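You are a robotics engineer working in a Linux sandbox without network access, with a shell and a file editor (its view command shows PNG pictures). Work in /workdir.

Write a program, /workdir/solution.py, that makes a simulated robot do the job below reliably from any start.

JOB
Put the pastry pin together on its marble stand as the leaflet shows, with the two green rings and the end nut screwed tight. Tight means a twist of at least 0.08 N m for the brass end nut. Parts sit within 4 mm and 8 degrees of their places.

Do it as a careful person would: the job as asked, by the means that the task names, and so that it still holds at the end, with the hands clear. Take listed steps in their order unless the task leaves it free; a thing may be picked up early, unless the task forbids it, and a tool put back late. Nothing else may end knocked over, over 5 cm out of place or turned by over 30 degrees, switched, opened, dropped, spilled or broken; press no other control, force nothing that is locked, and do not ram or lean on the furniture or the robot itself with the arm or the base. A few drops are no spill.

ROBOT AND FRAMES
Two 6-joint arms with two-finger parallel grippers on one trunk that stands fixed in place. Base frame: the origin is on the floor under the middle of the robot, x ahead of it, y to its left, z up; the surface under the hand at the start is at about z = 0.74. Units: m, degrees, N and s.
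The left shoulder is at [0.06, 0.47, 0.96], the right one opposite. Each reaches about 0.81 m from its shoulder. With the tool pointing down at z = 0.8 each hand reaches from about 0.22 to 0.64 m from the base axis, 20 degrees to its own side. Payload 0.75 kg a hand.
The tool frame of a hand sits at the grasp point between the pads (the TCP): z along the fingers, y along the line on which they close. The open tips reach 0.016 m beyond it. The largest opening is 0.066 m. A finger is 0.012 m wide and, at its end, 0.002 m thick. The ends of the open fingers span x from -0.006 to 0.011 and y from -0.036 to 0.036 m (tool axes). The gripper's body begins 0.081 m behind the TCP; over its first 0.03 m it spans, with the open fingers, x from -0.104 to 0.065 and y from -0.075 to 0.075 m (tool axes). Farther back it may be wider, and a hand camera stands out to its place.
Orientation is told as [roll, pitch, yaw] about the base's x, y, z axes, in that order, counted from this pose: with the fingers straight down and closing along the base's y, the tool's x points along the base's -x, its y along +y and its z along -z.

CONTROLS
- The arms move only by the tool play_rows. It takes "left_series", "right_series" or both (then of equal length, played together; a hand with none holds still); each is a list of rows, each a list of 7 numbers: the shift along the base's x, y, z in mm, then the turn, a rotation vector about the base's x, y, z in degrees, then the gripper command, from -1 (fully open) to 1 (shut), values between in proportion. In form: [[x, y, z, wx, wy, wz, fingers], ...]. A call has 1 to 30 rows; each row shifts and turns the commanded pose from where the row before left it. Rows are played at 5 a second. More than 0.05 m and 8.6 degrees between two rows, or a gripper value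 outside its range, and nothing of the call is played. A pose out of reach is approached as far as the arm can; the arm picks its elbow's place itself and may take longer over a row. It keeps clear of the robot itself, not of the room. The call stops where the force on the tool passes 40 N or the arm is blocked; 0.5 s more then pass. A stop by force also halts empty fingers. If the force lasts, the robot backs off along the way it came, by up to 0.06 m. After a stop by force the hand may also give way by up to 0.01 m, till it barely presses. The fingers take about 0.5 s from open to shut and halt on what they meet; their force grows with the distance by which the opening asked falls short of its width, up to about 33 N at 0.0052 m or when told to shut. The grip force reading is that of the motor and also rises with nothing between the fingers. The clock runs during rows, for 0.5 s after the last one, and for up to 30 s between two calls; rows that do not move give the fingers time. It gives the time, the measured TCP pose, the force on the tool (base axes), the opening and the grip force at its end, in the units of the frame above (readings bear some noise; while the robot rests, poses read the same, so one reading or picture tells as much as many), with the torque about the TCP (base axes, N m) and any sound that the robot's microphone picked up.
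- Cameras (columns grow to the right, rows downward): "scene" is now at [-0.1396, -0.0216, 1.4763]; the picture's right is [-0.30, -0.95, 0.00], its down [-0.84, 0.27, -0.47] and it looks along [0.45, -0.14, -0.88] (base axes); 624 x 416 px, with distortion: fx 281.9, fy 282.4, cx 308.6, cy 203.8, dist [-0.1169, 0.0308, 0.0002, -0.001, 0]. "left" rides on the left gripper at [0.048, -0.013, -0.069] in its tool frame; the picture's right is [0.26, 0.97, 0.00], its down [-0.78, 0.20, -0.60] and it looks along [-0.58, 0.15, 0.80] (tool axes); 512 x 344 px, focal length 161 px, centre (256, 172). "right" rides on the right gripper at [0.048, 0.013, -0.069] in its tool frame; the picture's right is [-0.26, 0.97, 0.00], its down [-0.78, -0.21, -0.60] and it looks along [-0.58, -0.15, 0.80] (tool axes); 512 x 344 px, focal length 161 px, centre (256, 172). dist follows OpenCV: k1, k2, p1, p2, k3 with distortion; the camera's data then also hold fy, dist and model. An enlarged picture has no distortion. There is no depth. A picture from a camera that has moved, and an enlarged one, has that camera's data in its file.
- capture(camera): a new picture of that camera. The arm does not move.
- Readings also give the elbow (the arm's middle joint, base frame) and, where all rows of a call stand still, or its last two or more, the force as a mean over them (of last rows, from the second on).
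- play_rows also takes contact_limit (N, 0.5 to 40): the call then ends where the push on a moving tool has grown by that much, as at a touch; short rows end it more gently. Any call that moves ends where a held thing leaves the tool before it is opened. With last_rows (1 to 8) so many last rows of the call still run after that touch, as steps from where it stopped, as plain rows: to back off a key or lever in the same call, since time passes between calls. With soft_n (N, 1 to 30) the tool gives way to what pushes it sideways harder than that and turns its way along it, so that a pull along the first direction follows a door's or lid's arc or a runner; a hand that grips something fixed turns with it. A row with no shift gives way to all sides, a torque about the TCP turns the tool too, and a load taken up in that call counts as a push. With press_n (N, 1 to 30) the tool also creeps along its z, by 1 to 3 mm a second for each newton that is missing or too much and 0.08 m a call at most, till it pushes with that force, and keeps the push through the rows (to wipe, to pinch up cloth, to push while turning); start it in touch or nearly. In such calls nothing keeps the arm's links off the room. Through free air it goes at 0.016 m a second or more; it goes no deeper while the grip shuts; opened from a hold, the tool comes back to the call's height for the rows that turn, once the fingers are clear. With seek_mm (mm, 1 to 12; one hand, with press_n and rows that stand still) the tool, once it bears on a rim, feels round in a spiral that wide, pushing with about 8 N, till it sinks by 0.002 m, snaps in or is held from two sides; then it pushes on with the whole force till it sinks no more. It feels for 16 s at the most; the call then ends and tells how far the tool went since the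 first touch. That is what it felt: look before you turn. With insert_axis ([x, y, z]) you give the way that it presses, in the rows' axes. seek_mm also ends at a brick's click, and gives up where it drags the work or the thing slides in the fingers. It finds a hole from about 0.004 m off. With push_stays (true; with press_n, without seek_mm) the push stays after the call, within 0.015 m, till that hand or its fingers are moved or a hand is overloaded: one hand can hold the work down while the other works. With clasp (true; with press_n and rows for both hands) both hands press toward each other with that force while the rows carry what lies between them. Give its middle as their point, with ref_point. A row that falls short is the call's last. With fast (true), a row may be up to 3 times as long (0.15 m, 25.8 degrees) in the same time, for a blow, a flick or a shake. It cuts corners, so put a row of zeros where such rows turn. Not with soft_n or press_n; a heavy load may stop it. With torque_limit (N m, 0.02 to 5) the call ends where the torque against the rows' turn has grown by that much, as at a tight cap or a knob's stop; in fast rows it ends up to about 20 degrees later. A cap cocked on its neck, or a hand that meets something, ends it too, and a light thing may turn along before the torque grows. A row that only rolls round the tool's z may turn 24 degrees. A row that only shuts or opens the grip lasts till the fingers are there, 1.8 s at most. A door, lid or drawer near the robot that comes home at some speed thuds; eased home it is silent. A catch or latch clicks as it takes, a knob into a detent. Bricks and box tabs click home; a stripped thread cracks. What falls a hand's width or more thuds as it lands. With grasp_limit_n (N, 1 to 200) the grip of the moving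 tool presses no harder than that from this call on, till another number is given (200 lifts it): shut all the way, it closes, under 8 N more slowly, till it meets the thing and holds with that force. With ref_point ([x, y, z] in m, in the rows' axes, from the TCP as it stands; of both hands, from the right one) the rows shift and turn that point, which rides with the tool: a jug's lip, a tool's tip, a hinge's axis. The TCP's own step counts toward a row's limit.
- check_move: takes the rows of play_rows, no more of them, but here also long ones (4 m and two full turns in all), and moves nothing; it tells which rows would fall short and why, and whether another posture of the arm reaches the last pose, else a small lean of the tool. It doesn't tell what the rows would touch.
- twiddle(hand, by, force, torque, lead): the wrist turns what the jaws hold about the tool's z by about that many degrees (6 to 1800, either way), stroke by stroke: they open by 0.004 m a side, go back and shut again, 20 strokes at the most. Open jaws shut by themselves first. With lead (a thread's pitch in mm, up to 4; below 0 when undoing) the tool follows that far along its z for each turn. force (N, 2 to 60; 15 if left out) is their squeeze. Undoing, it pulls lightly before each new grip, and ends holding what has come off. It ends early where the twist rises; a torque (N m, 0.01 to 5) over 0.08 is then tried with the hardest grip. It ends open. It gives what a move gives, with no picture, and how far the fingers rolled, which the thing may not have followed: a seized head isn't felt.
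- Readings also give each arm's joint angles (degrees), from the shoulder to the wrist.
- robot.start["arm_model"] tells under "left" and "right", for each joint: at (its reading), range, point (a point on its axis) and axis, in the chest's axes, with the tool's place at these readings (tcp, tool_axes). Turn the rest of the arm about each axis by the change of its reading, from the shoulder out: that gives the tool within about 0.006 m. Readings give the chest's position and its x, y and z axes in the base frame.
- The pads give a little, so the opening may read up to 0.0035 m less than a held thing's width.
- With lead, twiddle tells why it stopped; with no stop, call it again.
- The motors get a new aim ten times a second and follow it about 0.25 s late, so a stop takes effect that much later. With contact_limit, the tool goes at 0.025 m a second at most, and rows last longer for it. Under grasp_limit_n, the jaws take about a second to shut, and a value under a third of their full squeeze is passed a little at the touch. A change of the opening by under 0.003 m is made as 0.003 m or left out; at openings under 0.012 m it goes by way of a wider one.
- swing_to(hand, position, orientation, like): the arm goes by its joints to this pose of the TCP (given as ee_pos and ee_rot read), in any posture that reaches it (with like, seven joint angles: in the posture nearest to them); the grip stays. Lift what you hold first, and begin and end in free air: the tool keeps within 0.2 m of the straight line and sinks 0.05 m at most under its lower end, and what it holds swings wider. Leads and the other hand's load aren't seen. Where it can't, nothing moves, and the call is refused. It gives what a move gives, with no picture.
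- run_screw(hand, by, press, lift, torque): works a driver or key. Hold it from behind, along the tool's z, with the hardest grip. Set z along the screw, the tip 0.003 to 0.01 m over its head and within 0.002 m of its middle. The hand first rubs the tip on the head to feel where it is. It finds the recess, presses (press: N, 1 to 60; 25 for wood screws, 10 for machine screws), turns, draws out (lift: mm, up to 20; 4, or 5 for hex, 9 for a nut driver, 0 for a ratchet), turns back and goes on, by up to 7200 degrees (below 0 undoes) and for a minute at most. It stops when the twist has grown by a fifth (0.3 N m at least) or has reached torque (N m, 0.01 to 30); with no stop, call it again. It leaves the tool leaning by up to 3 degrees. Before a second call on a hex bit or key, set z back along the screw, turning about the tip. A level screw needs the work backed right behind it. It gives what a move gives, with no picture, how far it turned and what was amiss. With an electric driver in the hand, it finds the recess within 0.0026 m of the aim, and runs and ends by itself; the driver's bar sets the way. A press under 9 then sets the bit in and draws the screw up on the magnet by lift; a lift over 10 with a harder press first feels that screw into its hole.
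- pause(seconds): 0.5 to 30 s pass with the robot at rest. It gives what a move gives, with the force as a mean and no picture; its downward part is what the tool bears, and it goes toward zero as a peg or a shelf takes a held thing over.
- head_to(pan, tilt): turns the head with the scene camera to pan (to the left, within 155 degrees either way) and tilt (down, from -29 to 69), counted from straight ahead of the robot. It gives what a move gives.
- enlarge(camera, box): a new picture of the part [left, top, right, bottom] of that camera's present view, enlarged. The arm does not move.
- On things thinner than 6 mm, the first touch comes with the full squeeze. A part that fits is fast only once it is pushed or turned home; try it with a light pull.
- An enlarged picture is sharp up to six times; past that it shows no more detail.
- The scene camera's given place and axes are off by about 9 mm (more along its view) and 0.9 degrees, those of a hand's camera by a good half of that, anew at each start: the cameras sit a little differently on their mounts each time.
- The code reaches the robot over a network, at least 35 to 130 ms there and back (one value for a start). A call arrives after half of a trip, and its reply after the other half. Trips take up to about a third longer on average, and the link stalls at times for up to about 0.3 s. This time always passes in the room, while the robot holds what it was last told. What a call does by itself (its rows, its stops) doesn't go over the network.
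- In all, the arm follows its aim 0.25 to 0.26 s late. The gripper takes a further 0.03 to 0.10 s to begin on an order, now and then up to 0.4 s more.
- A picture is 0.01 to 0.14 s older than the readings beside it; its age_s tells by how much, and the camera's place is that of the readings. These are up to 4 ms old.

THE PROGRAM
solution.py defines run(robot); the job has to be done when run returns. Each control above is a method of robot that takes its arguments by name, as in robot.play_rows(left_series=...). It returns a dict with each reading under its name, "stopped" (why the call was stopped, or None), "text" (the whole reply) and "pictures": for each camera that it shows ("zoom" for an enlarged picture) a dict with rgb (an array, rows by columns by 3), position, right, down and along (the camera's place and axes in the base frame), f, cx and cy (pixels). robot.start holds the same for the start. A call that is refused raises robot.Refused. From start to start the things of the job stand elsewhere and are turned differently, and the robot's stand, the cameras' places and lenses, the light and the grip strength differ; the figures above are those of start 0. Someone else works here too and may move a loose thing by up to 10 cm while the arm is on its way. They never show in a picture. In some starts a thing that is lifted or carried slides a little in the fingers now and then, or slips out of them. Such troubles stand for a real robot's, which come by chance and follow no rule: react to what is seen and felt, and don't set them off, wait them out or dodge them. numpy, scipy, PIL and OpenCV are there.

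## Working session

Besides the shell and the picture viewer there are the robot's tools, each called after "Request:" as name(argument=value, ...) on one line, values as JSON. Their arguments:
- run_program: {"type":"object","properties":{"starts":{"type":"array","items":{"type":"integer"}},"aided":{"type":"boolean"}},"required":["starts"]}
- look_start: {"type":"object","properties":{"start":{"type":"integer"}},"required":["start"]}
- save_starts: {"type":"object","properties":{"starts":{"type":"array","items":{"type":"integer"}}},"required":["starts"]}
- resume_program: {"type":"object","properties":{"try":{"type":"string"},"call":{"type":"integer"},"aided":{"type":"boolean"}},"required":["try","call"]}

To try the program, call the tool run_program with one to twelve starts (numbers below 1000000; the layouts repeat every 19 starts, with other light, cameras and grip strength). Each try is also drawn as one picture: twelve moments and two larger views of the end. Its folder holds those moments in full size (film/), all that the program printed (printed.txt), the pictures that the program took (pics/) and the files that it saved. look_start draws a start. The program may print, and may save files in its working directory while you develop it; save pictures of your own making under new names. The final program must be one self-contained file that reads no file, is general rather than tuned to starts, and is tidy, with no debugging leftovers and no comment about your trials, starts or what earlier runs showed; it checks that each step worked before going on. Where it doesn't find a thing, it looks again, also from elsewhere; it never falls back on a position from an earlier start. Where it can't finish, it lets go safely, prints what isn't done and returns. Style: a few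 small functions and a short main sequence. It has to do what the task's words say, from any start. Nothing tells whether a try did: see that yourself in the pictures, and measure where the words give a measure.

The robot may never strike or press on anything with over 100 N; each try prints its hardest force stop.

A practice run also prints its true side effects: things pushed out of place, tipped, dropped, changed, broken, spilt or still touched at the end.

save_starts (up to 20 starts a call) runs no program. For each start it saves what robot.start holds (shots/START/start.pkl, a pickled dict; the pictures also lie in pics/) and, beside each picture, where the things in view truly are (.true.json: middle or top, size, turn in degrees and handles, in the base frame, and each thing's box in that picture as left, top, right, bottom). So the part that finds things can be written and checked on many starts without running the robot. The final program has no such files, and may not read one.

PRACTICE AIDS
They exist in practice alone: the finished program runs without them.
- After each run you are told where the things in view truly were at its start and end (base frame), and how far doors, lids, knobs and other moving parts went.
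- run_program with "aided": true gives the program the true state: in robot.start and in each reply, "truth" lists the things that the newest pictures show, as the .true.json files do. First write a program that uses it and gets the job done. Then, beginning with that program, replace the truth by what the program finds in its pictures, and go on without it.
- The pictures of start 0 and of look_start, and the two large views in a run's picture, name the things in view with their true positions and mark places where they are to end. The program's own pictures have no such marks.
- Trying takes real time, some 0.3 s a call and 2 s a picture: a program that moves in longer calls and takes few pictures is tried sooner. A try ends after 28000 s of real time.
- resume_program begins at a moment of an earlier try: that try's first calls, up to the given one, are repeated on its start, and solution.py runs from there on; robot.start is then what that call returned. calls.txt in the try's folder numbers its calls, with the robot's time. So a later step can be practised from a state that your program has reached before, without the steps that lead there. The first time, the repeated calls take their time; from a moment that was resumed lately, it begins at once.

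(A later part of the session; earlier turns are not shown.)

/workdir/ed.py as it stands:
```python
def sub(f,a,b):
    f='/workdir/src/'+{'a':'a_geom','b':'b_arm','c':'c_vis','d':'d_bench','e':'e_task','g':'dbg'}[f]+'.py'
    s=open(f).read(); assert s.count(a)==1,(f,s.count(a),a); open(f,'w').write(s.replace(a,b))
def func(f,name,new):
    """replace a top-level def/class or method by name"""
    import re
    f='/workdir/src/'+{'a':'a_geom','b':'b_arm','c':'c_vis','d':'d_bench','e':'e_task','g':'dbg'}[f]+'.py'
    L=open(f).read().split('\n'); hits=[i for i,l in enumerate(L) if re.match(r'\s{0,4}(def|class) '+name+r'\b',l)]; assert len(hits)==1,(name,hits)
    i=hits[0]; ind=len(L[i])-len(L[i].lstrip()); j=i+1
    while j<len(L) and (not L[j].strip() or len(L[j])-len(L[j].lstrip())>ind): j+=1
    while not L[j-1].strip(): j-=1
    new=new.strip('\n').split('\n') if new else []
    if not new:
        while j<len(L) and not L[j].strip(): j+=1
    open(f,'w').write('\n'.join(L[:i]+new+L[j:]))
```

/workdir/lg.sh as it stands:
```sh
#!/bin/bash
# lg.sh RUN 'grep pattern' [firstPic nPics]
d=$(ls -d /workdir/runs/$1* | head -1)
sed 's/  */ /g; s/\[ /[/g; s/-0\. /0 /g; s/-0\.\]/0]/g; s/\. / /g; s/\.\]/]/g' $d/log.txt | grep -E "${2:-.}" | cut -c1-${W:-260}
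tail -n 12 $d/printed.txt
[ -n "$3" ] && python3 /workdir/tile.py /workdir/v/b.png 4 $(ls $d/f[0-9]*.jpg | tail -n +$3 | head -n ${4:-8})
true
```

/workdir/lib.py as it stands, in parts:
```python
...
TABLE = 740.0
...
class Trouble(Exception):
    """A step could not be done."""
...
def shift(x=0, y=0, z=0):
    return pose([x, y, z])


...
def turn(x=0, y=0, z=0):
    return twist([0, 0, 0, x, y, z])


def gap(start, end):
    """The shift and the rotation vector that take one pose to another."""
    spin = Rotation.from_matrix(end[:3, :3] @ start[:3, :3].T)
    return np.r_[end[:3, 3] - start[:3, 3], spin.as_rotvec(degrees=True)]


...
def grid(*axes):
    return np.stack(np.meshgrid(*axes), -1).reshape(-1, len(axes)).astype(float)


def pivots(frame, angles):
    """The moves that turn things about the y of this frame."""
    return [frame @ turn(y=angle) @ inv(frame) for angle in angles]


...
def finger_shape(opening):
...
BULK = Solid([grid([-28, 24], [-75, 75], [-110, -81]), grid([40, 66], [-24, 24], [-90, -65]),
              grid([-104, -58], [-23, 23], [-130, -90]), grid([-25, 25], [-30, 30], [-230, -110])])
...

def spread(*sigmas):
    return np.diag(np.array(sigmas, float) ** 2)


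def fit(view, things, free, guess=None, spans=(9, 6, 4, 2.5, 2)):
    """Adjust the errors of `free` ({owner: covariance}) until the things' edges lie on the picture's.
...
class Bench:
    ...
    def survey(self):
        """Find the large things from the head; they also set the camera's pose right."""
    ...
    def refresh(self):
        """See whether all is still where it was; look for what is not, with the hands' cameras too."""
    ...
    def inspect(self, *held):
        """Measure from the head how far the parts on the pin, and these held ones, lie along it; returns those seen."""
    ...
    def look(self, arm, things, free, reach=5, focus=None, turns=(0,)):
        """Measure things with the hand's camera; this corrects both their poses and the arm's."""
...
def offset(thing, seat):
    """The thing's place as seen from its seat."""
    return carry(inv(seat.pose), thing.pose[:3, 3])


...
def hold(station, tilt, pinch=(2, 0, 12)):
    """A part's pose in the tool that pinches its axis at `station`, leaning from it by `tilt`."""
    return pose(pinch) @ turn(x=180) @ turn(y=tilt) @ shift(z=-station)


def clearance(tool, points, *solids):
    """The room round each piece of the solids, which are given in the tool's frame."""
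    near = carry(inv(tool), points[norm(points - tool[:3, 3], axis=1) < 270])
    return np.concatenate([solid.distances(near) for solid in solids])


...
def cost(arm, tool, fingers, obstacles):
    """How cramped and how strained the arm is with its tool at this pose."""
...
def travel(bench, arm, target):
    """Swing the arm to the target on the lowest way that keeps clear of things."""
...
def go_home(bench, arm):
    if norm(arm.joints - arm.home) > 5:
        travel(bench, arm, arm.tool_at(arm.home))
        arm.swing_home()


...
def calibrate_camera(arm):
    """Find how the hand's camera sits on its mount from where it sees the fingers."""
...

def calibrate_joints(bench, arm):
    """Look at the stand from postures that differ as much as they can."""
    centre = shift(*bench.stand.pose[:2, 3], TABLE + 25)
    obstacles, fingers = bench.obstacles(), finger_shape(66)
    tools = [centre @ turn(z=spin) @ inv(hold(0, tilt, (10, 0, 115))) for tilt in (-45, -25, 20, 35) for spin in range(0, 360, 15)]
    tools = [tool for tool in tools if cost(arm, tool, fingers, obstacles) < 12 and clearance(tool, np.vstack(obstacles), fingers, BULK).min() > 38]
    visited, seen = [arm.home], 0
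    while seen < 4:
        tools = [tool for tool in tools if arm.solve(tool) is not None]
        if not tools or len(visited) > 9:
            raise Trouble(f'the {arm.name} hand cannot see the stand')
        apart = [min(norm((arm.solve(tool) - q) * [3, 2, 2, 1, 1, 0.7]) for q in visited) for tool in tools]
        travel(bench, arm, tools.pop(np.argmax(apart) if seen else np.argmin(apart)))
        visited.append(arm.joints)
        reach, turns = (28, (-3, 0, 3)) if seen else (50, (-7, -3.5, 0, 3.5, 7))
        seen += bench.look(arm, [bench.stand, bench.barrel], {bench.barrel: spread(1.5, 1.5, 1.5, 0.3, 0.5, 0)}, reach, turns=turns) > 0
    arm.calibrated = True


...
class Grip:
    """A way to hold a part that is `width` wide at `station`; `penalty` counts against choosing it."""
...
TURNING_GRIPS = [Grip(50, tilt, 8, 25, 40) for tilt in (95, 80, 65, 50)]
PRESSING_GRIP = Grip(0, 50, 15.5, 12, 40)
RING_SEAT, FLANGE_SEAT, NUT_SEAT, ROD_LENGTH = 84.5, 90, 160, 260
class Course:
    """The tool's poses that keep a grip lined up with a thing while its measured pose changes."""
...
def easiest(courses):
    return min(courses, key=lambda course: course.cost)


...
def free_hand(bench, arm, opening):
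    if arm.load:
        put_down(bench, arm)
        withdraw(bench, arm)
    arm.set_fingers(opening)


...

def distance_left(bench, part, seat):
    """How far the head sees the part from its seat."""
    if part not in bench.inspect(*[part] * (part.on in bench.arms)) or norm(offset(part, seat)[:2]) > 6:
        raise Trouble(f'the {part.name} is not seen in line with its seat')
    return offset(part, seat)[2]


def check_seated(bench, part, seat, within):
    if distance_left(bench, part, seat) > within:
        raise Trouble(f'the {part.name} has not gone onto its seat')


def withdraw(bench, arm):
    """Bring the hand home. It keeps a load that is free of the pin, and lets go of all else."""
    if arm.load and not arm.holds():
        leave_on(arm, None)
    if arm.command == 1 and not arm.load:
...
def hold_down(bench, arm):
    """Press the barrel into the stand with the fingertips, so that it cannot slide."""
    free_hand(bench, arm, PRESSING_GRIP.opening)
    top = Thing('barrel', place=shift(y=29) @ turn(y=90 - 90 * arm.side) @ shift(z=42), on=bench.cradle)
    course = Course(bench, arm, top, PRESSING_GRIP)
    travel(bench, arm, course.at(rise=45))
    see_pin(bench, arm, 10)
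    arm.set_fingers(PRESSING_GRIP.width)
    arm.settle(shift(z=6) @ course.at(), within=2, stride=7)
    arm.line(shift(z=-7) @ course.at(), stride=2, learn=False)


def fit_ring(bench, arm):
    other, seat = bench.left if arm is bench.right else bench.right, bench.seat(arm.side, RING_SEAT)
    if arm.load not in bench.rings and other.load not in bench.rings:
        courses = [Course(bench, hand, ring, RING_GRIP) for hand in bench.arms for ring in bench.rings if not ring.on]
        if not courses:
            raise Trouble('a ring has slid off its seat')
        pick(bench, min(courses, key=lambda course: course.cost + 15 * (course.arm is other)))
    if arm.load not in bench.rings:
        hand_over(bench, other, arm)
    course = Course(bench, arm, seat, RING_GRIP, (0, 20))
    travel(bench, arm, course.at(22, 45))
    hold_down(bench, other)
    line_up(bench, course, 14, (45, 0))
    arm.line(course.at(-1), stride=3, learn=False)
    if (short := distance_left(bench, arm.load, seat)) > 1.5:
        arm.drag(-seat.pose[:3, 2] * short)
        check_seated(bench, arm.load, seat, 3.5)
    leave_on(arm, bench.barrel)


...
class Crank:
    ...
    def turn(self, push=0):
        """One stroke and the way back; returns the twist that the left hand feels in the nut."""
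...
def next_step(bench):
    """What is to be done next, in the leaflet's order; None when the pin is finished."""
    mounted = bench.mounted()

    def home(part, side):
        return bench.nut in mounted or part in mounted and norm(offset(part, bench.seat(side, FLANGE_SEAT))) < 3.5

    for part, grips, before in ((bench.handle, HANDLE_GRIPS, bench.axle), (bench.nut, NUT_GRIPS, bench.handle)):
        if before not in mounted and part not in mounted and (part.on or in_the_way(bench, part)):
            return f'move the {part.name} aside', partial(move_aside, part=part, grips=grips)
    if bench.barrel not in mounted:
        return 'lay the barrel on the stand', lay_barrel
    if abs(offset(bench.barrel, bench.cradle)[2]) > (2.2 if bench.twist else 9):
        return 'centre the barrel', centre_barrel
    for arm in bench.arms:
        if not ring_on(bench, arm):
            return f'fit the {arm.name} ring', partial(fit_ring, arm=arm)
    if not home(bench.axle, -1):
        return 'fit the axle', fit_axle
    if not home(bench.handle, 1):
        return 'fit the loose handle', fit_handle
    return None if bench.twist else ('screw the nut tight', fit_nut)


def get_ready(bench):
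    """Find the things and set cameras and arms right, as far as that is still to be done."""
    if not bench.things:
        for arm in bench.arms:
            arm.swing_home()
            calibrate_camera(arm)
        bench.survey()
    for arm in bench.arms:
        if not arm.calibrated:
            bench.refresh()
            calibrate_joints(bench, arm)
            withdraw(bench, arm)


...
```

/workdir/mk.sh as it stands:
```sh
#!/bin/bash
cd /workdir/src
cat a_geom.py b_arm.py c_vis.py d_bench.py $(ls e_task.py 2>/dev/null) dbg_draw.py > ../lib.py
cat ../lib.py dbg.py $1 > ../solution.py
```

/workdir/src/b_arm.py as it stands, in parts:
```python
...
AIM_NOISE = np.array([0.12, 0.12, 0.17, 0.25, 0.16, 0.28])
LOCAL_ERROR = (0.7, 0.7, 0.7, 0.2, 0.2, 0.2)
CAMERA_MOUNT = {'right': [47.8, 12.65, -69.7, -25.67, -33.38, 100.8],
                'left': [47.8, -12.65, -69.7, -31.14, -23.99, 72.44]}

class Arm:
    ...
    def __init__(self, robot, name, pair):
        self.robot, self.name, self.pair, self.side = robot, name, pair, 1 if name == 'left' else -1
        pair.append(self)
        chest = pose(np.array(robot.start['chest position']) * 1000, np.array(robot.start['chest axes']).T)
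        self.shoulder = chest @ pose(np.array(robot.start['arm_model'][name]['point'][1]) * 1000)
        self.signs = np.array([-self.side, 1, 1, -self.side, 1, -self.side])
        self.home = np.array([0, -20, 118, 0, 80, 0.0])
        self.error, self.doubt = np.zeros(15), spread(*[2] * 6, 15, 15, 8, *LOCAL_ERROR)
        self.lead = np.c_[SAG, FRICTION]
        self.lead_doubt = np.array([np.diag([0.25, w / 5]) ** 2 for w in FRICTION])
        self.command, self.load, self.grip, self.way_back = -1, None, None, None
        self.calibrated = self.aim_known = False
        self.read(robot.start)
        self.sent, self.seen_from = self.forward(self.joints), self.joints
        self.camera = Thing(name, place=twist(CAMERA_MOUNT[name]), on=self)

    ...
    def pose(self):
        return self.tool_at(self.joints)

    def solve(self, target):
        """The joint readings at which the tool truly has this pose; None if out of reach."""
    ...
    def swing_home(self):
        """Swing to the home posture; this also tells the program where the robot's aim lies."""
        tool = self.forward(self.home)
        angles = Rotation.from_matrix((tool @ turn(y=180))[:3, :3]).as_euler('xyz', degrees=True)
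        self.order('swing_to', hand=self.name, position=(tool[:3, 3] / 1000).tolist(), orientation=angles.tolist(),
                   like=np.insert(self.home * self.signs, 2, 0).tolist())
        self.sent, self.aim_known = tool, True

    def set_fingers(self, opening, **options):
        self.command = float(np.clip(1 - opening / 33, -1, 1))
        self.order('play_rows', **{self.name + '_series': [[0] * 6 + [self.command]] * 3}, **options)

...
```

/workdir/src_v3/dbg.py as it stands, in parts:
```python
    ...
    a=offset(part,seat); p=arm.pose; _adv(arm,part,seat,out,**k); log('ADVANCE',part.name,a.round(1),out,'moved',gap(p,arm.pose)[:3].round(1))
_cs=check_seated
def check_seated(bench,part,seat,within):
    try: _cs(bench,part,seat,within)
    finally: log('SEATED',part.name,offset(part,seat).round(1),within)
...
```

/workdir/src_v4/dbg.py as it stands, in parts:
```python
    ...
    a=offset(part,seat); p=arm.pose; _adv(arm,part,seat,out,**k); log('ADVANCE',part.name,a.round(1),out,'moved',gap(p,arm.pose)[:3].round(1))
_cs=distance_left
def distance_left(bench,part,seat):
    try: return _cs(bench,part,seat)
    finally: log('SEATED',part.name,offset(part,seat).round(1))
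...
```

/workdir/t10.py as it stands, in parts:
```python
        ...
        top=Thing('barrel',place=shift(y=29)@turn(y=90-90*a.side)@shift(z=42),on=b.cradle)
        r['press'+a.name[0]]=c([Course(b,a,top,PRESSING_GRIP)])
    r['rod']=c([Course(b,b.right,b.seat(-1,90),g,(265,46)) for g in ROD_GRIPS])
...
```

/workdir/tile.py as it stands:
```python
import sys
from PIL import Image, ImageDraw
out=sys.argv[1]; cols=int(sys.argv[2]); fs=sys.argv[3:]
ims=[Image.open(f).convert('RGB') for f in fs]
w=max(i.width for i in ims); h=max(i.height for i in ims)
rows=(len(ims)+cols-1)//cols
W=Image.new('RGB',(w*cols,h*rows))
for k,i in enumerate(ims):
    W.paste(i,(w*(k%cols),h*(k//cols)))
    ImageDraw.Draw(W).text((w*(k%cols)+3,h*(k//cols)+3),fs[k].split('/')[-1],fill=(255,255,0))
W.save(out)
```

```bash
cd /workdir; for d in runs/048_start{19,28,29,30} runs/045_start{21,25,58} runs/039_start*; do grep -E "^\[[0-9]{2}\] f0.* (left|right) 0.* (left|right)\[.*barrel\[" $d/log.txt | head -9 | awk '{printf "%s%s ", substr($3,1,1),$4}'; echo; done; for d in runs/048_start{19,28,29,30}; do grep -E "twist" $d/log.txt | awk '{printf "%s ", $4}'; grep twist $d/log.txt | tail -1; done
```

```text
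l0.87 l0.89 l0.88 l0.9 r0.83 r0.86 r0.85 r0.88 r0.97 
l0.82 l0.83 l0.76 l0.78 r0.83 r0.82 r0.78 r0.82 l0.9 
l0.83 l0.8 l0.8 l0.84 r0.82 r0.86 r0.88 r0.85 l0.91 
l0.89 l0.89 l0.86 l0.89 r0.88 r0.87 r0.84 r0.86 r0.93 
l0.83 l0.86 l0.86 l0.84 r0.87 r0.83 r0.82 r0.87 r0.9 
l0.6 l0.83 l0.82 l0.77 r0.78 r0.82 r0.82 r0.78 r0.92 
l0.81 l0.85 l0.79 l0.87 r0.86 r0.89 r0.86 r0.87 r0.94 
l0.83 l0.86 l0.81 l0.86 r0.75 r0.79 r0.77 r0.82 r0.93 
l0.86 l0.82 l0.88 l0.79 r0.6 r0.84 r0.7 r0.86 l0.95 
l0.88 l0.87 l0.83 l0.9 r0.88 r0.9 r0.89 r0.89 r0.95 
l0.83 l0.87 l0.82 l0.84 r0.83 r0.87 r0.84 r0.83 l0.95 
0.04 0.02 0.03 -0.02 0.0 -0.01 0.0 0.02 0.02 0.01 0.03 -0.03 0.01 0.02 0.02 0.01 0.0 0.01 0.02 0.04 -0.01 -0.0 0.02 -0.01 0.01 -0.02 -0.01 0.16 0.24 0.15 [529] twist 80 0.15
-0.01 0.04 0.06 -0.02 -0.03 0.01 0.01 0.0 0.04 0.04 0.03 -0.0 0.04 0.04 0.12 0.08 0.04 0.08 0.06 0.03 0.06 0.0 -0.01 0.02 0.08 0.02 0.1 0.07 0.06 0.0 -0.0 0.02 0.11 0.22 0.24 [503] twist 65 0.24
0.03 0.02 -0.0 0.0 0.04 0.03 0.0 0.07 0.05 0.02 -0.01 -0.02 -0.01 0.0 -0.01 -0.01 0.0 -0.02 0.02 -0.02 -0.02 -0.01 0.01 -0.02 0.0 0.02 -0.02 0.02 0.01 -0.06 0.0 0.07 0.14 0.2 [543] twist 70 0.2
0.05 0.02 0.01 -0.03 -0.01 -0.01 -0.01 -0.01 -0.02 0.01 -0.04 0.01 0.0 0.02 0.0 0.0 -0.02 -0.01 0.0 -0.02 0.01 -0.06 -0.03 -0.02 -0.02 0.17 0.29 [495] twist 85 0.29
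```

```bash
cd /workdir; cat > e_tmp.py <<'E'
from ed import *
func('d','calibrate_joints','''
def viewpoints(bench, arm):
    """Poses of the tool, well clear of things, from which its camera sees the stand."""
    centre, obstacles, fingers = shift(*bench.stand.pose[:2, 3], TABLE + 25), bench.obstacles(), finger_shape(66)
    tools = []
    for distance in (115, 160, 210):
        for tilt, spin in grid([-45, -25, 20, 35, 50], range(0, 360, 15)):
            tool = centre @ turn(z=spin) @ inv(hold(0, tilt, (10, 0, distance)))
            if cost(arm, tool, fingers, obstacles) < 12 and clearance(tool, np.vstack(obstacles), fingers, BULK).min() > 38:
                tools.append(tool)
        if len(tools) > 14:
            break
    return tools


def calibrate_joints(bench, arm):
    """Look at the stand and the barrel from postures that differ as much as they can."""
    arm.error, arm.doubt = np.zeros(15), ARM_ERROR
    marks, tools = {thing: thing.pose for thing in (bench.stand, bench.barrel)}, viewpoints(bench, arm)
    visited, seen = [arm.home], 0
    while seen < 4:
        tools = [tool for tool in tools if arm.solve(tool) is not None]
        if not tools or len(visited) > seen + 2:
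            raise Trouble(f'the {arm.name} hand does not see the stand and the barrel')
        apart = [min(norm((arm.solve(tool) - q) * [3, 2, 2, 1, 1, 0.7]) for q in visited) for tool in tools]
        travel(bench, arm, tools.pop(np.argmax(apart) if seen else np.argmin(apart)))
        visited.append(arm.joints)
        reach, turns = (28, (-3, 0, 3)) if seen else (50, (-7, -3.5, 0, 3.5, 7))
        seen += bench.look(arm, list(marks), {bench.barrel: spread(1.5, 1.5, 1.5, 0.3, 0.5, 0)}, reach, turns=turns) > 0
    go_home(bench, arm)
    bench.refresh()
    if any(norm(gap(before, thing.pose)[:3]) > 7 for thing, before in marks.items()):
        raise Trouble('the stand or the barrel was moved meanwhile')
    arm.calibrated = True
''')
sub('b',"LOCAL_ERROR = (0.7, 0.7, 0.7, 0.2, 0.2, 0.2)\n","LOCAL_ERROR = (0.7, 0.7, 0.7, 0.2, 0.2, 0.2)\nARM_ERROR = spread(*[2] * 6, 15, 15, 8, *LOCAL_ERROR)\n")
sub('b',"np.zeros(15), spread(*[2] * 6, 15, 15, 8, *LOCAL_ERROR)","np.zeros(15), ARM_ERROR")
func('c','spread','')
sub('a',"def pivots(frame","def spread(*sigmas):\n    return np.diag(np.array(sigmas, float) ** 2)\n\n\ndef pivots(frame")
func('e','get_ready','''
def get_ready(bench):
    """Set the hands' cameras right and find the things."""
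    for arm in bench.arms:
        arm.swing_home()
        calibrate_camera(arm)
    bench.survey()
''')
sub('e',"            get_ready(bench)\n","            if not bench.things:\n                get_ready(bench)\n")
sub('e','''    for part, grips, before in ((bench''','''    for arm in bench.arms:
        if not arm.calibrated:
            return f'calibrate the {arm.name} arm', partial(calibrate_joints, arm=arm)
    for part, grips, before in ((bench''')
func('e','check_seated','')
func('e','distance_left','''
def check_seated(bench, part, seat, within):
    """Have the head see that the part is this near to its seat; returns how far it still has to go."""
    if part not in bench.inspect(*[part] * (part.on in bench.arms)) or norm(offset(part, seat)[:2]) > 6:
        raise Trouble(f'the {part.name} is not seen in line with its seat')
    if offset(part, seat)[2] > within:
        raise Trouble(f'the {part.name} has not gone onto its seat')
    return offset(part, seat)[2]
''')
sub('e',"distance_left(bench, arm.load, seat))","check_seated(bench, arm.load, seat, 7))")
sub('g',"_cs=distance_left\ndef distance_left(bench,part,seat):\n    try: return _cs(bench,part,seat)","_cs=check_seated\ndef check_seated(bench,part,seat,w):\n    try: return _cs(bench,part,seat,w)")
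sub('e',"PRESSING_GRIP = Grip(0, 50, 15.5, 12, 40)","PRESSING_GRIPS = [Grip(0, tilt, 15.5, 12, 40, (50 - tilt) / 2) for tilt in (50, 30)]")
sub('e',"    free_hand(bench, arm, PRESSING_GRIP.opening)\n","    free_hand(bench, arm, 40)\n")
sub('e',"    course = Course(bench, arm, top, PRESSING_GRIP)\n","    course = easiest(Course(bench, arm, top, grip) for grip in PRESSING_GRIPS)\n")
sub('e',"arm.set_fingers(PRESSING_GRIP.width)","arm.set_fingers(course.grip.width)")
E
python3 e_tmp.py; ./mk.sh x_0.py; sed -i 's/PRESSING_GRIP)\])/g) for g in PRESSING_GRIPS])/' t10.py; python3 t10.py | cut -c1-170 | sed -n 5,9p; grep -n "def spread" src/*.py
```

```text
560 -170 90 [[0, 8, 12], [20, 55, 58]] lay:1 ringl:X pressl:X ringr:2 pressr:1 rod:1 knob:1 handle:2 nut:2
500 -200 90 [[0, 11, 14], [19, 67, 66]] lay:1 ringl:4 pressl:X ringr:1 pressr:1 rod:1 knob:1 handle:1 nut:2
610 0 90 [[8, 23, 24], [8, 24, 24]] lay:4 ringl:2 pressl:2 ringr:2 pressr:2 rod:2 knob:2 handle:2 nut:2
520 170 90 [[21, 61, 60], [0, 11, 15]] lay:1 ringl:2 pressl:1 ringr:2 pressr:9 rod:13 knob:1 handle:1 nut:1
590 120 90 [[20, 44, 44], [0, 10, 15]] lay:1 ringl:2 pressl:1 ringr:X pressr:38 rod:42 knob:2 handle:1 nut:2
src/a_geom.py:66:def spread(*sigmas):
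```

Request:
run_program(starts=[51,23,31,33,34,35,36,37], aided=true)

```text
start 51: the program ran to its end; ended at 1043 s after 524 calls; force stops 0; side effects: none; picture: runs/049_start51/film.png
truly, at the start (base frame, m): marble pin stand middle [0.568, -0.005, 0.762], turned 99.0 degrees; pin barrel middle [0.466, 0.035, 0.781], turned -179.0 degrees; green gauge ring middle [0.542, 0.11, 0.744], turned 89.0 degrees; green gauge ring middle [0.486, -0.217, 0.744], turned -167.0 degrees; handled axle middle [0.399, -0.017, 0.766], turned 87.0 degrees; loose pin handle middle [0.452, 0.235, 0.775], turned -152.0 degrees; brass end nut middle [0.362, 0.23, 0.749], turned 49.0 degrees; tamarind ball middle [0.49, 0.367, 0.755], turned -97.0 degrees; notched rest middle [0.437, -0.016, 0.754], turned -89.0 degrees; orange gauge ring middle [0.575, 0.265, 0.744], turned -90.0 degrees; coconut tart middle [0.575, 0.367, 0.751], turned -90.0 degrees; coconut tart middle [0.49, 0.443, 0.751], turned -97.0 degrees; coconut drop middle [0.575, 0.443, 0.754], turned -90.0 degrees; orange gauge ring middle [0.575, -0.195, 0.744], turned -90.0 degrees; pink coconut square middle [0.66, 0.367, 0.754], turned -83.0 degrees; pink coconut square middle [0.66, 0.443, 0.754], turned -83.0 degrees
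truly, at the end (base frame, m): marble pin stand middle [0.568, -0.006, 0.762], turned 99.0 degrees; pin barrel middle [0.568, -0.007, 0.79], turned 9.0 degrees; green gauge ring middle [0.554, 0.076, 0.789], turned -171.0 degrees; green gauge ring middle [0.582, -0.091, 0.789], turned -171.0 degrees; handled axle middle [0.567, -0.002, 0.789], turned 9.0 degrees; loose pin handle middle [0.548, 0.117, 0.788], turned 9.0 degrees; brass end nut middle [0.54, 0.16, 0.789], turned 9.0 degrees; short divider middle [0.402, 0.625, 0.759], turned -90.0 degrees; coconut tart middle [0.49, 0.443, 0.751], turned -97.0 degrees; short divider middle [0.431, 0.625, 0.759], turned -90.0 degrees; tamarind ball middle [0.49, 0.367, 0.755], turned -97.0 degrees; short divider middle [0.46, 0.625, 0.759], turned -90.0 degrees; divider rack middle [0.46, 0.625, 0.747], turned -90.0 degrees; long divider middle [0.489, 0.625, 0.759], turned -90.0 degrees; long divider middle [0.518, 0.625, 0.759], turned -90.0 degrees; coconut drop middle [0.575, 0.443, 0.754], turned -90.0 degrees
The pin is together; the nut took a twist of 0.14 N m.

start 23: the program ran to its end; ended at 1637 s after 795 calls; force stops 0; side effects: none; picture: runs/049_start23/film.png
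truly, at the start (base frame, m): marble pin stand middle [0.528, -0.12, 0.762], turned -90.0 degrees; pin barrel middle [0.445, -0.04, 0.781], turned -179.0 degrees; green gauge ring middle [0.519, -0.259, 0.744], turned -95.0 degrees; green gauge ring middle [0.423, -0.333, 0.744], turned 150.0 degrees; handled axle middle [0.378, -0.091, 0.766], turned 87.0 degrees; loose pin handle middle [0.361, 0.119, 0.775], turned -73.0 degrees; brass end nut middle [0.384, 0.191, 0.749], turned 117.0 degrees; notched rest middle [0.416, -0.091, 0.754], turned -89.0 degrees; orange gauge ring middle [0.525, -0.345, 0.744], turned -90.0 degrees; tamarind ball middle [0.44, 0.217, 0.755], turned -97.0 degrees; orange gauge ring middle [0.525, 0.115, 0.744], turned -90.0 degrees; coconut tart middle [0.44, 0.293, 0.751], turned -97.0 degrees; coconut tart middle [0.525, 0.217, 0.751], turned -90.0 degrees; pastry pin leaflet middle [0.684, -0.068, 0.873], turned -91.0 degrees
truly, at the end (base frame, m): marble pin stand middle [0.53, -0.12, 0.762], turned -92.0 degrees; pin barrel middle [0.53, -0.121, 0.79], turned 178.0 degrees; green gauge ring middle [0.527, -0.207, 0.789], turned -2.0 degrees; green gauge ring middle [0.533, -0.037, 0.789], turned 178.0 degrees; handled axle middle [0.53, -0.117, 0.789], turned -2.0 degrees; loose pin handle middle [0.535, 0.004, 0.788], turned -2.0 degrees; brass end nut middle [0.536, 0.048, 0.789], turned 178.0 degrees; short divider middle [0.352, 0.475, 0.759], turned -90.0 degrees; short divider middle [0.381, 0.475, 0.759], turned -90.0 degrees; short divider middle [0.41, 0.475, 0.759], turned -90.0 degrees; long divider middle [0.439, 0.475, 0.759], turned -90.0 degrees; divider rack middle [0.41, 0.475, 0.747], turned -90.0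 degrees; long divider middle [0.468, 0.475, 0.759], turned -90.0 degrees; coconut tart middle [0.44, 0.293, 0.751], turned -97.0 degrees; pink coconut square middle [0.44, 0.657, 0.754], turned -97.0 degrees; orange gauge ring middle [0.525, -0.345, 0.744], turned -90.0 degrees
While trying to fit the right ring: the green ring has not gone onto its seat.
While trying to fit the loose handle: the loose handle is not seen in line with its seat.
While trying to screw the nut tight: the thread has not taken.
While trying to screw the nut tight: the right hand has not got the axle.
The pin is together; the nut took a twist of 0.14 N m.

start 31: the program ran to its end; ended at 1027 s after 498 calls; force stops 0; side effects: none; picture: runs/049_start31/film.png
truly, at the start (base frame, m): marble pin stand middle [0.468, -0.023, 0.762], turned -88.0 degrees; pin barrel middle [0.371, 0.082, 0.781], turned -177.0 degrees; green gauge ring middle [0.471, -0.153, 0.744], turned 129.0 degrees; green gauge ring middle [0.371, -0.23, 0.744], turned -34.0 degrees; handled axle middle [0.305, 0.028, 0.766], turned 89.0 degrees; loose pin handle middle [0.41, 0.237, 0.775], turned 77.0 degrees; brass end nut middle [0.453, 0.106, 0.749], turned -120.0 degrees; notched rest middle [0.343, 0.03, 0.754], turned -87.0 degrees; orange gauge ring middle [0.475, 0.215, 0.744], turned -90.0 degrees; tamarind ball middle [0.39, 0.317, 0.755], turned -97.0 degrees; coconut tart middle [0.475, 0.317, 0.751], turned -90.0 degrees; coconut tart middle [0.39, 0.393, 0.751], turned -97.0 degrees; pink coconut square middle [0.56, 0.317, 0.754], turned -83.0 degrees; pastry pin leaflet middle [0.67, -0.046, 0.873], turned -88.0 degrees; coconut drop middle [0.475, 0.393, 0.754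], turned -90.0 degrees; orange gauge ring middle [0.475, -0.245, 0.744], turned -90.0 degrees
truly, at the end (base frame, m): marble pin stand middle [0.468, -0.023, 0.762], turned -87.0 degrees; pin barrel middle [0.468, -0.025, 0.79], turned 3.0 degrees; green gauge ring middle [0.472, -0.109, 0.789], turned 3.0 degrees; green gauge ring middle [0.464, 0.059, 0.789], turned -177.0 degrees; handled axle middle [0.468, -0.021, 0.789], turned -177.0 degrees; loose pin handle middle [0.462, 0.1, 0.788], turned 3.0 degrees; brass end nut middle [0.46, 0.144, 0.789], turned -177.0 degrees; short divider middle [0.302, 0.575, 0.759], turned -90.0 degrees; short divider middle [0.331, 0.575, 0.759], turned -90.0 degrees; short divider middle [0.36, 0.575, 0.759], turned -90.0 degrees; long divider middle [0.389, 0.575, 0.759], turned -90.0 degrees; coconut tart middle [0.39, 0.393, 0.751], turned -97.0 degrees; divider rack middle [0.36, 0.575, 0.747], turned -90.0 degrees; long divider middle [0.418, 0.575, 0.759], turned -90.0 degrees; tamarind ball middle [0.39, 0.317, 0.755], turned -97.0 degrees; coconut drop middle [0.475, 0.393, 0.754], turned -90.0 degrees
The pin is together; the nut took a twist of 0.15 N m.

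start 33: the program ran to its end; ended at 990 s after 476 calls; force stops 0; side effects: none; picture: runs/049_start33/film.png
truly, at the start (base frame, m): marble pin stand middle [0.466, 0.027, 0.762], turned -84.0 degrees; pin barrel middle [0.362, 0.078, 0.781], turned -177.0 degrees; green gauge ring middle [0.409, -0.093, 0.744], turned -85.0 degrees; green gauge ring middle [0.35, -0.197, 0.744], turned 74.0 degrees; handled axle middle [0.296, 0.026, 0.766], turned 88.0 degrees; loose pin handle middle [0.305, 0.294, 0.775], turned -99.0 degrees; brass end nut middle [0.427, 0.156, 0.749], turned 10.0 degrees; orange gauge ring middle [0.475, -0.195, 0.744], turned -90.0 degrees; notched rest middle [0.334, 0.027, 0.754], turned -88.0 degrees; orange gauge ring middle [0.475, 0.265, 0.744], turned -90.0 degrees; tamarind ball middle [0.39, 0.367, 0.755], turned -97.0 degrees; coconut tart middle [0.475, 0.367, 0.751], turned -90.0 degrees; coconut tart middle [0.39, 0.443, 0.751], turned -97.0 degrees; pastry pin leaflet middle [0.665, 0.051, 0.873], turned -81.0 degrees; pink coconut square middle [0.56, 0.367, 0.754], turned -83.0 degrees; coconut drop middle [0.475, 0.443, 0.754], turned -90.0 degrees
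truly, at the end (base frame, m): marble pin stand middle [0.468, 0.027, 0.762], turned -85.0 degrees; pin barrel middle [0.468, 0.027, 0.79], turned 5.0 degrees; green gauge ring middle [0.46, 0.112, 0.789], turned 5.0 degrees; green gauge ring middle [0.475, -0.057, 0.789], turned -175.0 degrees; handled axle middle [0.467, 0.031, 0.789], turned -175.0 degrees; loose pin handle middle [0.457, 0.152, 0.788], turned 5.0 degrees; brass end nut middle [0.453, 0.196, 0.789], turned 5.0 degrees; coconut tart middle [0.39, 0.443, 0.751], turned -97.0 degrees; tamarind ball middle [0.39, 0.367, 0.755], turned -97.0 degrees; short divider middle [0.302, 0.625, 0.759], turned -90.0 degrees; short divider middle [0.331, 0.625, 0.759], turned -90.0 degrees; short divider middle [0.36, 0.625, 0.759], turned -90.0 degrees; coconut drop middle [0.475, 0.443, 0.754], turned -90.0 degrees; long divider middle [0.389, 0.625, 0.759], turned -90.0 degrees; divider rack middle [0.36, 0.625, 0.747], turned -90.0 degrees; long divider middle [0.418, 0.625, 0.759], turned -90.0 degrees
The pin is together; the nut took a twist of 0.17 N m.

start 34: the program ran to its end; ended at 1056 s after 532 calls; force stops 0; side effects: none; picture: runs/049_start34/film.png
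truly, at the start (base frame, m): marble pin stand middle [0.511, 0.069, 0.762], turned -88.0 degrees; pin barrel middle [0.426, 0.111, 0.781], turned -179.0 degrees; green gauge ring middle [0.46, -0.1, 0.744], turned -82.0 degrees; green gauge ring middle [0.351, -0.168, 0.744], turned 116.0 degrees; handled axle middle [0.359, 0.06, 0.766], turned 87.0 degrees; loose pin handle middle [0.456, 0.267, 0.775], turned 141.0 degrees; brass end nut middle [0.37, 0.279, 0.749], turned -41.0 degrees; notched rest middle [0.397, 0.061, 0.754], turned -89.0 degrees; tamarind ball middle [0.44, 0.367, 0.755], turned -97.0 degrees; orange gauge ring middle [0.525, 0.265, 0.744], turned -90.0 degrees; orange gauge ring middle [0.525, -0.195, 0.744], turned -90.0 degrees; coconut tart middle [0.525, 0.367, 0.751], turned -90.0 degrees; coconut tart middle [0.44, 0.443, 0.751], turned -97.0 degrees
truly, at the end (base frame, m): marble pin stand middle [0.512, 0.069, 0.762], turned -87.0 degrees; pin barrel middle [0.512, 0.07, 0.79], turned -177.0 degrees; green gauge ring middle [0.507, 0.154, 0.79], turned 3.0 degrees; green gauge ring middle [0.517, -0.015, 0.789], turned -177.0 degrees; handled axle middle [0.512, 0.074, 0.789], turned -177.0 degrees; loose pin handle middle [0.504, 0.195, 0.788], turned -177.0 degrees; brass end nut middle [0.502, 0.239, 0.789], turned -177.0 degrees; coconut tart middle [0.44, 0.443, 0.751], turned -97.0 degrees; short divider middle [0.352, 0.625, 0.759], turned -90.0 degrees; short divider middle [0.381, 0.625, 0.759], turned -90.0 degrees; tamarind ball middle [0.44, 0.367, 0.755], turned -97.0 degrees; short divider middle [0.41, 0.625, 0.759], turned -90.0 degrees; long divider middle [0.439, 0.625, 0.759], turned -90.0 degrees; divider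 rack middle [0.41, 0.625, 0.747], turned -90.0 degrees; long divider middle [0.468, 0.625, 0.759], turned -90.0 degrees; coconut drop middle [0.525, 0.443, 0.754], turned -90.0 degrees
The pin is together; the nut took a twist of 0.20 N m.

start 35: the program ran to its end; ended at 1032 s after 510 calls; force stops 0; side effects: none; picture: runs/049_start35/film.png
truly, at the start (base frame, m): marble pin stand middle [0.51, 0.004, 0.762], turned -92.0 degrees; pin barrel middle [0.422, -0.028, 0.781], turned -179.0 degrees; green gauge ring middle [0.526, -0.207, 0.744], turned -86.0 degrees; green gauge ring middle [0.359, -0.321, 0.744], turned -109.0 degrees; handled axle middle [0.355, -0.079, 0.766], turned 87.0 degrees; loose pin handle middle [0.449, 0.202, 0.775], turned -141.0 degrees; brass end nut middle [0.389, 0.168, 0.749], turned -24.0 degrees; notched rest middle [0.393, -0.079, 0.754], turned -89.0 degrees; tamarind ball middle [0.44, 0.267, 0.755], turned -97.0 degrees; orange gauge ring middle [0.525, -0.295, 0.744], turned -90.0 degrees; orange gauge ring middle [0.525, 0.165, 0.744], turned -90.0 degrees; coconut tart middle [0.525, 0.267, 0.751], turned -90.0 degrees; coconut tart middle [0.44, 0.343, 0.751], turned -97.0 degrees; pastry pin leaflet middle [0.679, -0.075, 0.873], turned -90.0 degrees; coconut drop middle [0.525, 0.343, 0.754], turned -90.0 degrees; pink coconut square middle [0.61, 0.267, 0.754], turned -83.0 degrees
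truly, at the end (base frame, m): marble pin stand middle [0.509, 0.004, 0.762], turned -92.0 degrees; pin barrel middle [0.509, 0.001, 0.79], turned -2.0 degrees; green gauge ring middle [0.507, -0.083, 0.789], turned -2.0 degrees; green gauge ring middle [0.512, 0.087, 0.789], turned 178.0 degrees; handled axle middle [0.51, 0.006, 0.789], turned -2.0 degrees; loose pin handle middle [0.513, 0.127, 0.788], turned -2.0 degrees; brass end nut middle [0.514, 0.171, 0.789], turned -2.0 degrees; short divider middle [0.352, 0.525, 0.759], turned -90.0 degrees; short divider middle [0.381, 0.525, 0.759], turned -90.0 degrees; short divider middle [0.41, 0.525, 0.759], turned -90.0 degrees; long divider middle [0.439, 0.525, 0.759], turned -90.0 degrees; divider rack middle [0.41, 0.525, 0.747], turned -90.0 degrees; long divider middle [0.468, 0.525, 0.759], turned -90.0 degrees; coconut tart middle [0.44, 0.343, 0.751], turned -97.0 degrees; tamarind ball middle [0.44, 0.267, 0.755], turned -97.0 degrees; coconut drop middle [0.525, 0.343, 0.754], turned -90.0 degrees
While trying to fit the right ring: the green ring is not where it was.
The pin is together; the nut took a twist of 0.14 N m.

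start 36: the program ran to its end; ended at 1012 s after 514 calls; force stops 0; side effects: none; picture: runs/049_start36/film.png
truly, at the start (base frame, m): marble pin stand middle [0.519, 0.092, 0.762], turned -95.0 degrees; pin barrel middle [0.416, 0.021, 0.781], turned -179.0 degrees; green gauge ring middle [0.523, -0.095, 0.744], turned -128.0 degrees; green gauge ring middle [0.438, -0.27, 0.744], turned -138.0 degrees; handled axle middle [0.349, -0.03, 0.766], turned 87.0 degrees; loose pin handle middle [0.381, 0.221, 0.775], turned -34.0 degrees; brass end nut middle [0.46, 0.223, 0.749], turned -48.0 degrees; notched rest middle [0.387, -0.03, 0.754], turned -89.0 degrees; orange gauge ring middle [0.525, -0.245, 0.744], turned -90.0 degrees; pastry pin leaflet middle [0.696, -0.011, 0.873], turned -86.0 degrees; tamarind ball middle [0.44, 0.317, 0.755], turned -97.0 degrees; orange gauge ring middle [0.525, 0.215, 0.744], turned -90.0 degrees; coconut tart middle [0.44, 0.393, 0.751], turned -97.0 degrees; coconut tart middle [0.525, 0.317, 0.751], turned -90.0 degrees; coconut drop middle [0.525, 0.393, 0.754], turned -90.0 degrees; pink coconut square middle [0.61, 0.317, 0.754], turned -83.0 degrees
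truly, at the end (base frame, m): marble pin stand middle [0.519, 0.092, 0.762], turned -95.0 degrees; pin barrel middle [0.519, 0.092, 0.79], turned -5.0 degrees; green gauge ring middle [0.511, 0.007, 0.789], turned 175.0 degrees; green gauge ring middle [0.527, 0.176, 0.789], turned 175.0 degrees; handled axle middle [0.519, 0.097, 0.789], turned 175.0 degrees; loose pin handle middle [0.53, 0.217, 0.788], turned -5.0 degrees; brass end nut middle [0.534, 0.261, 0.789], turned -5.0 degrees; short divider middle [0.352, 0.575, 0.759], turned -90.0 degrees; short divider middle [0.381, 0.575, 0.759], turned -90.0 degrees; short divider middle [0.41, 0.575, 0.759], turned -90.0 degrees; coconut tart middle [0.44, 0.393, 0.751], turned -97.0 degrees; long divider middle [0.439, 0.575, 0.759], turned -90.0 degrees; divider rack middle [0.41, 0.575, 0.747], turned -90.0 degrees; long divider middle [0.468, 0.575, 0.759], turned -90.0 degrees; tamarind ball middle [0.44, 0.317, 0.755], turned -97.0 degrees; coconut drop middle [0.525, 0.393, 0.754], turned -90.0 degrees
The pin is together; the nut took a twist of 0.17 N m.

start 37: the program ran to its end; ended at 1049 s after 500 calls; force stops 0; side effects: none; picture: runs/049_start37/film.png
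truly, at the start (base frame, m): marble pin stand middle [0.478, -0.02, 0.762], turned -90.0 degrees; pin barrel middle [0.386, 0.054, 0.781], turned -175.0 degrees; green gauge ring middle [0.404, -0.159, 0.744], turned -73.0 degrees; green gauge ring middle [0.382, -0.263, 0.744], turned -18.0 degrees; handled axle middle [0.322, -0.001, 0.766], turned 91.0 degrees; loose pin handle middle [0.387, 0.252, 0.775], turned 41.0 degrees; brass end nut middle [0.299, 0.225, 0.749], turned -38.0 degrees; notched rest middle [0.36, 0.002, 0.754], turned -85.0 degrees; orange gauge ring middle [0.475, -0.245, 0.744], turned -90.0 degrees; pastry pin leaflet middle [0.653, -0.052, 0.873], turned -97.0 degrees; tamarind ball middle [0.39, 0.317, 0.755], turned -97.0 degrees; orange gauge ring middle [0.475, 0.215, 0.744], turned -90.0 degrees; coconut tart middle [0.475, 0.317, 0.751], turned -90.0 degrees; coconut tart middle [0.39, 0.393, 0.751], turned -97.0 degrees
truly, at the end (base frame, m): marble pin stand middle [0.478, -0.02, 0.762], turned -90.0 degrees; pin barrel middle [0.478, -0.022, 0.79], turned -169.0 degrees; green gauge ring middle [0.478, 0.063, 0.789], turned 180.0 degrees; green gauge ring middle [0.478, -0.106, 0.789], turned 0.0 degrees; handled axle middle [0.478, -0.017, 0.789], turned 0.0 degrees; loose pin handle middle [0.478, 0.104, 0.788], turned 180.0 degrees; brass end nut middle [0.478, 0.148, 0.789], turned 180.0 degrees; short divider middle [0.302, 0.575, 0.759], turned -90.0 degrees; short divider middle [0.331, 0.575, 0.759], turned -90.0 degrees; short divider middle [0.36, 0.575, 0.759], turned -90.0 degrees; coconut tart middle [0.39, 0.393, 0.751], turned -97.0 degrees; long divider middle [0.389, 0.575, 0.759], turned -90.0 degrees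; divider rack middle [0.36, 0.575, 0.747], turned -90.0 degrees; long divider middle [0.418, 0.575, 0.759], turned -90.0 degrees; tamarind ball middle [0.39, 0.317, 0.755], turned -97.0 degrees; coconut drop middle [0.475, 0.393, 0.754], turned -90.0 degrees
The pin is together; the nut took a twist of 0.14 N m.
```

```bash
cd /workdir; for d in runs/049_start* runs/048_start{19,28,29,30}; do echo -n "$(basename $d) "; sed 's/  */ /g; s/\[ /[/g; s/-0\. /0 /g; s/-0\.\]/0]/g; s/\. / /g; s/\.\]/]/g' $d/log.txt > /tmp/l.txt; grep HEAD /tmp/l.txt | tail -1 | cut -d'|' -f2 | tr '\n' ' '; grep TRUE /tmp/l.txt | tail -1 | cut -d'|' -f2-| cut -c1-200; grep -c "STEP centre" /tmp/l.txt | tr '\n' ' '; done; echo;  W=200 ./lg.sh 049_start23 'TROUBLE|STEP|SEATED|SOUND|DRAG|ERR|ADVANCE|TRUE' | sed -n '/right ring/,$p' | cut -c1-190 | head -70
```

```text
049_start23  barrel [-0.8 -1.3 -1.2]   barrel [0 0 -1] t90 | green [0 -1 -87] t90 | green [0 -1 83] t90 | axle [0 -1 3] t90 | loose [-1 -2 124] t90 | brass [0 -1 168] t90
1 049_start31  barrel [0 -0.4 -1.8]   barrel [0 0 -2] t90 | green [1 -1 -86] t90 | green [0 -1 82] t90 | axle [0 -1 2] t90 | loose [0 -2 123] t90 | brass [-1 -1 167] t90
0 049_start33  barrel [0.8 0.4 0.5]   barrel [0 0 0] t90 | green [1 -1 85] t90 | green [0 -1 -84] t90 | axle [1 -1 4] t90 | loose [0 -2 125] t90 | brass [0 -1 170] t90
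0 049_start34  barrel [-0.9 -1.3 0.2]   barrel [0 0 1] t90 | green [1 0 85] t90 | green [-1 -1 -84] t90 | axle [0 -1 5] t90 | loose [1 -2 126] t90 | brass [1 -1 170] t90
0 049_start35  barrel [1.3 0.9 -0.7]   barrel [0 0 -3] t90 | green [-1 -1 -87] t90 | green [0 -1 83] t90 | axle [-1 -1 2] t90 | loose [0 -2 123] t90 | brass [1 -1 167] t90
0 049_start36  barrel [0 -0.4 -0.7]   barrel [0 0 0] t90 | green [1 -1 -85] t90 | green [-1 -1 84] t90 | axle [0 -1 5] t90 | loose [0 -2 125] t90 | brass [0 -1 170] t90
0 049_start37  barrel [0.4 -0.1 -1.7]   barrel [0 0 -2] t90 | green [0 -1 83] t90 | green [0 -1 -86] t90 | axle [0 -1 3] t90 | loose [0 -2 124] t90 | brass [0 -1 168] t90
0 049_start51  barrel [0.2 -0.5 -1.2]   barrel [0 0 -1] t90 | green [1 -1 83] t90 | green [-1 -1 -86] t90 | axle [0 -1 4] t90 | loose [1 -2 125] t90 | brass [2 -1 168] t90
0 048_start19  barrel [-0.2 -0.9 -0.8]   barrel [0 0 0] t90 | green [-1 -1 -85] t90 | green [0 -1 84] t90 | axle [0 -1 5] t90 | loose [0 -2 126] t90 | brass [0 -1 170] t90
1 048_start28  barrel [-0.4 -0.9 -1 ]   barrel [0 0 -1] t90 | green [0 -1 -86] t90 | green [-1 -1 83] t90 | axle [0 -1 4] t90 | loose [-1 -2 124] t90 | brass [-1 -1 168] t90
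0 048_start29  barrel [-0.1 -0.6 -1.7]   barrel [0 0 -1] t90 | green [1 -1 84] t90 | green [1 -1 -86] t90 | axle [0 -1 3] t90 | loose [1 -2 124] t90 | brass [1 -1 168] t90
0 048_start30  barrel [-0.5 -1.2 -0.8]   barrel [0 0 -1] t90 | green [2 -1 -85] t90 | green [0 -1 84] t90 | axle [0 -1 4] t90 | loose [0 -2 125] t90 | brass [-1 -1 169] t90
0 
[139] STEP fit the right ring real 342s
[166] ERR green ring [-0.7 0.4 -0.2] tilt 89 89.2
[166] TROUBLE the green ring has not gone onto its seat @ check_seated < check_seated < fit_ring < run < run < <module>
[166] SEATED green ring [1.2 -0.5 7.4]
[181] ERR green ring [-4.2 -0.2 -2.5] tilt 33 32.7
[182] TRUE [0.529, -0.12, 0.762] 90.0 | barrel [0 0 2] t90 | green [212 216 -344] t33 | green [1 0 88] t90 | axle [151 -24 29] t90 | loose [168 -15 239] t0 | brass [145 -41 311] t0
[182] STEP fit the right ring real 451s
[199] ERR green ring [0 0.2 -0.4] tilt 89 89.7
[199] SEATED green ring [-0.4 -0.1 0 ]
[214] TRUE [0.529, -0.12, 0.762] 90.0 | barrel [0 0 2] t90 | green [0 0 -83] t90 | green [1 0 87] t90 | axle [151 -24 29] t90 | loose [168 -15 239] t0 | brass [145 -41 311] t0
[214] STEP fit the axle real 528s
[246] ERR axle [1.4 0 1.1] tilt 90 89.9
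[265] DRAG right [-1.3 49.6 0.2] [-0.2 48.6 0.2]
[280] TRUE [0.529, -0.12, 0.762] 90.0 | barrel [0 0 2] t90 | green [0 0 -83] t90 | green [1 0 87] t90 | axle [0 -1 7] t90 | loose [168 -15 239] t0 | brass [145 -41 311] t0
[280] STEP fit the loose handle real 700s
[307] ERR loose handle [-0.1 -2.8 0.9] tilt 84 88.6
[307] TROUBLE the loose handle is not seen in line with its seat @ check_seated < check_seated < fit_handle < run < run < <module>
[307] SEATED loose handle [-8.2 -6 -4.2]
[323] ERR loose handle [4.4 -2.7 -2.6] tilt 41 45.0
[324] TRUE [0.529, -0.12, 0.762] 90.0 | barrel [0 0 1] t90 | green [0 0 -83] t90 | green [1 0 87] t90 | axle [0 -1 2] t90 | loose [202 204 593] t41 | brass [145 -41 311] t0
[324] STEP fit the axle real 841s
[355] DRAG right [-0.1 4.4 0 ] [0.1 4.3 -0.5]
[370] TRUE [0.529, -0.12, 0.762] 90.0 | barrel [0 0 1] t90 | green [0 -1 -84] t90 | green [1 -1 86] t90 | axle [0 -1 6] t90 | loose [173 -15 413] t0 | brass [145 -41 311] t0
[370] STEP fit the loose handle real 943s
[394] ERR loose handle [-0.6 -0.6 0.7] tilt 88 89.1
[394] SEATED loose handle [-0.3 -0.3 -19.1]
[395] ADVANCE loose handle [0.5 -0.8 61.1] 15 moved [2.4 -43.7 -1 ]
[397] DRAG left [0.5 -17.3 0 ] [0 -16.9 -0.4]
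[414] TRUE [0.529, -0.12, 0.762] 90.0 | barrel [0 0 1] t90 | green [0 -1 -83] t90 | green [1 -1 87] t90 | axle [0 -1 6] t90 | loose [2 -2 127] t90 | brass [145 -41 311] t0
[414] STEP screw the nut tight real 1076s
[451] ERR end nut [1.1 -0.4 0.3] tilt 92 90.6
[451] SEATED end nut [-2.4 -1.5 -1.2]
[452] ADVANCE end nut [-2.4 -1.5 -1.2] -3.5 moved [1.1 -1.3 0.1]
[478] ADVANCE end nut [-3.4 0.3 -2.3] 7 moved [-1.5 9.4 -1.6]
[479] ERR end nut [-0.3 0.2 0 ] tilt 92 90.8
[479] TROUBLE the thread has not taken @ start_nut < fit_nut < run < run < <module> < _run_code
[495] ERR end nut [-1.5 -1.1 -1.2] tilt 34 32.6
[496] TRUE [0.529, -0.12, 0.762] 91.0 | barrel [0 0 2] t90 | green [0 -1 -83] t90 | green [-1 -1 87] t90 | axle [0 -1 7] t90 | loose [0 -2 128] t90 | brass [210 217 596] t34
[496] STEP screw the nut tight real 1476s
[517] ERR end nut [0 1.2 -1 ] tilt 95 89.7
[517] SEATED end nut [0.2 -0.4 1.3]
[518] ADVANCE end nut [0.2 -0.4 1.3] -3.5 moved [0.9 -3.6 -0.1]
[548] ADVANCE end nut [-0.3 0.6 -3.5] 7 moved [-2 6 -1]
[549] ERR end nut [0.3 0.4 -0.8] tilt 90 90.0
[552] DRAG left [0.9 -16.8 1.3] [2.6 -18.9 0.5]
[558] DRAG left [-2 1.8 0.4] [-1.8 2.8 -0.3]
[661] DRAG left [-2.5 -0.7 -5.4] [-4.8 -4.1 -3.1]
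[670] DRAG left [2.6 6.5 -6.1] [1 4.2 -4.4]
[671] TROUBLE the right hand has not got the axle @ shut < turn < cturn < fit_nut < run < run
[691] TRUE [0.53, -0.12, 0.762] 88.0 | barrel [0 0 -1] t90 | green [0 -1 -86] t90 | green [0 -1 83] t90 | axle [0 -1 3] t90 | loose [0 -2 124] t90 | brass [0 -1 168] t90
[691] STEP screw the nut tight real 2814s
[718] DRAG left [0.6 -1.7 1.4] [2.9 -1.1 1.8]
[755] SEATED end nut [0.3 -0.2 0.5]
[771] TRUE [0.53, -0.12, 0.762] 88.0 | barrel [0 0 -4] t90 | green [0 -1 -90] t90 | green [0 -1 80] t90 | axle [0 -1 1] t90 | loose [0 -2 121] t90 | brass [0 -1 166] t90
[771] STEP centre the barrel real 3162s
[785] DRAG right [0 3.3 0 ] [0.4 2.9 0 ]
[795] TRUE [0.53, -0.12, 0.762] 88.0 | barrel [0 0 -1] t90 | green [0 -1 -87] t90 | green [0 -1 83] t90 | axle [0 -1 3] t90 | loose [-1 -2 124] t90 | brass [0 -1 168] t90
[795] STEP None real 3209s
While trying to fit the right ring: the green ring has not gone onto its seat.
While trying to fit the loose handle: the loose handle is not seen in line with its seat.
While trying to screw the nut tight: the thread has not taken.
While trying to screw the nut tight: the right hand has not got the axle.
The pin is together; the nut took a twist of 0.14 N m.
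```

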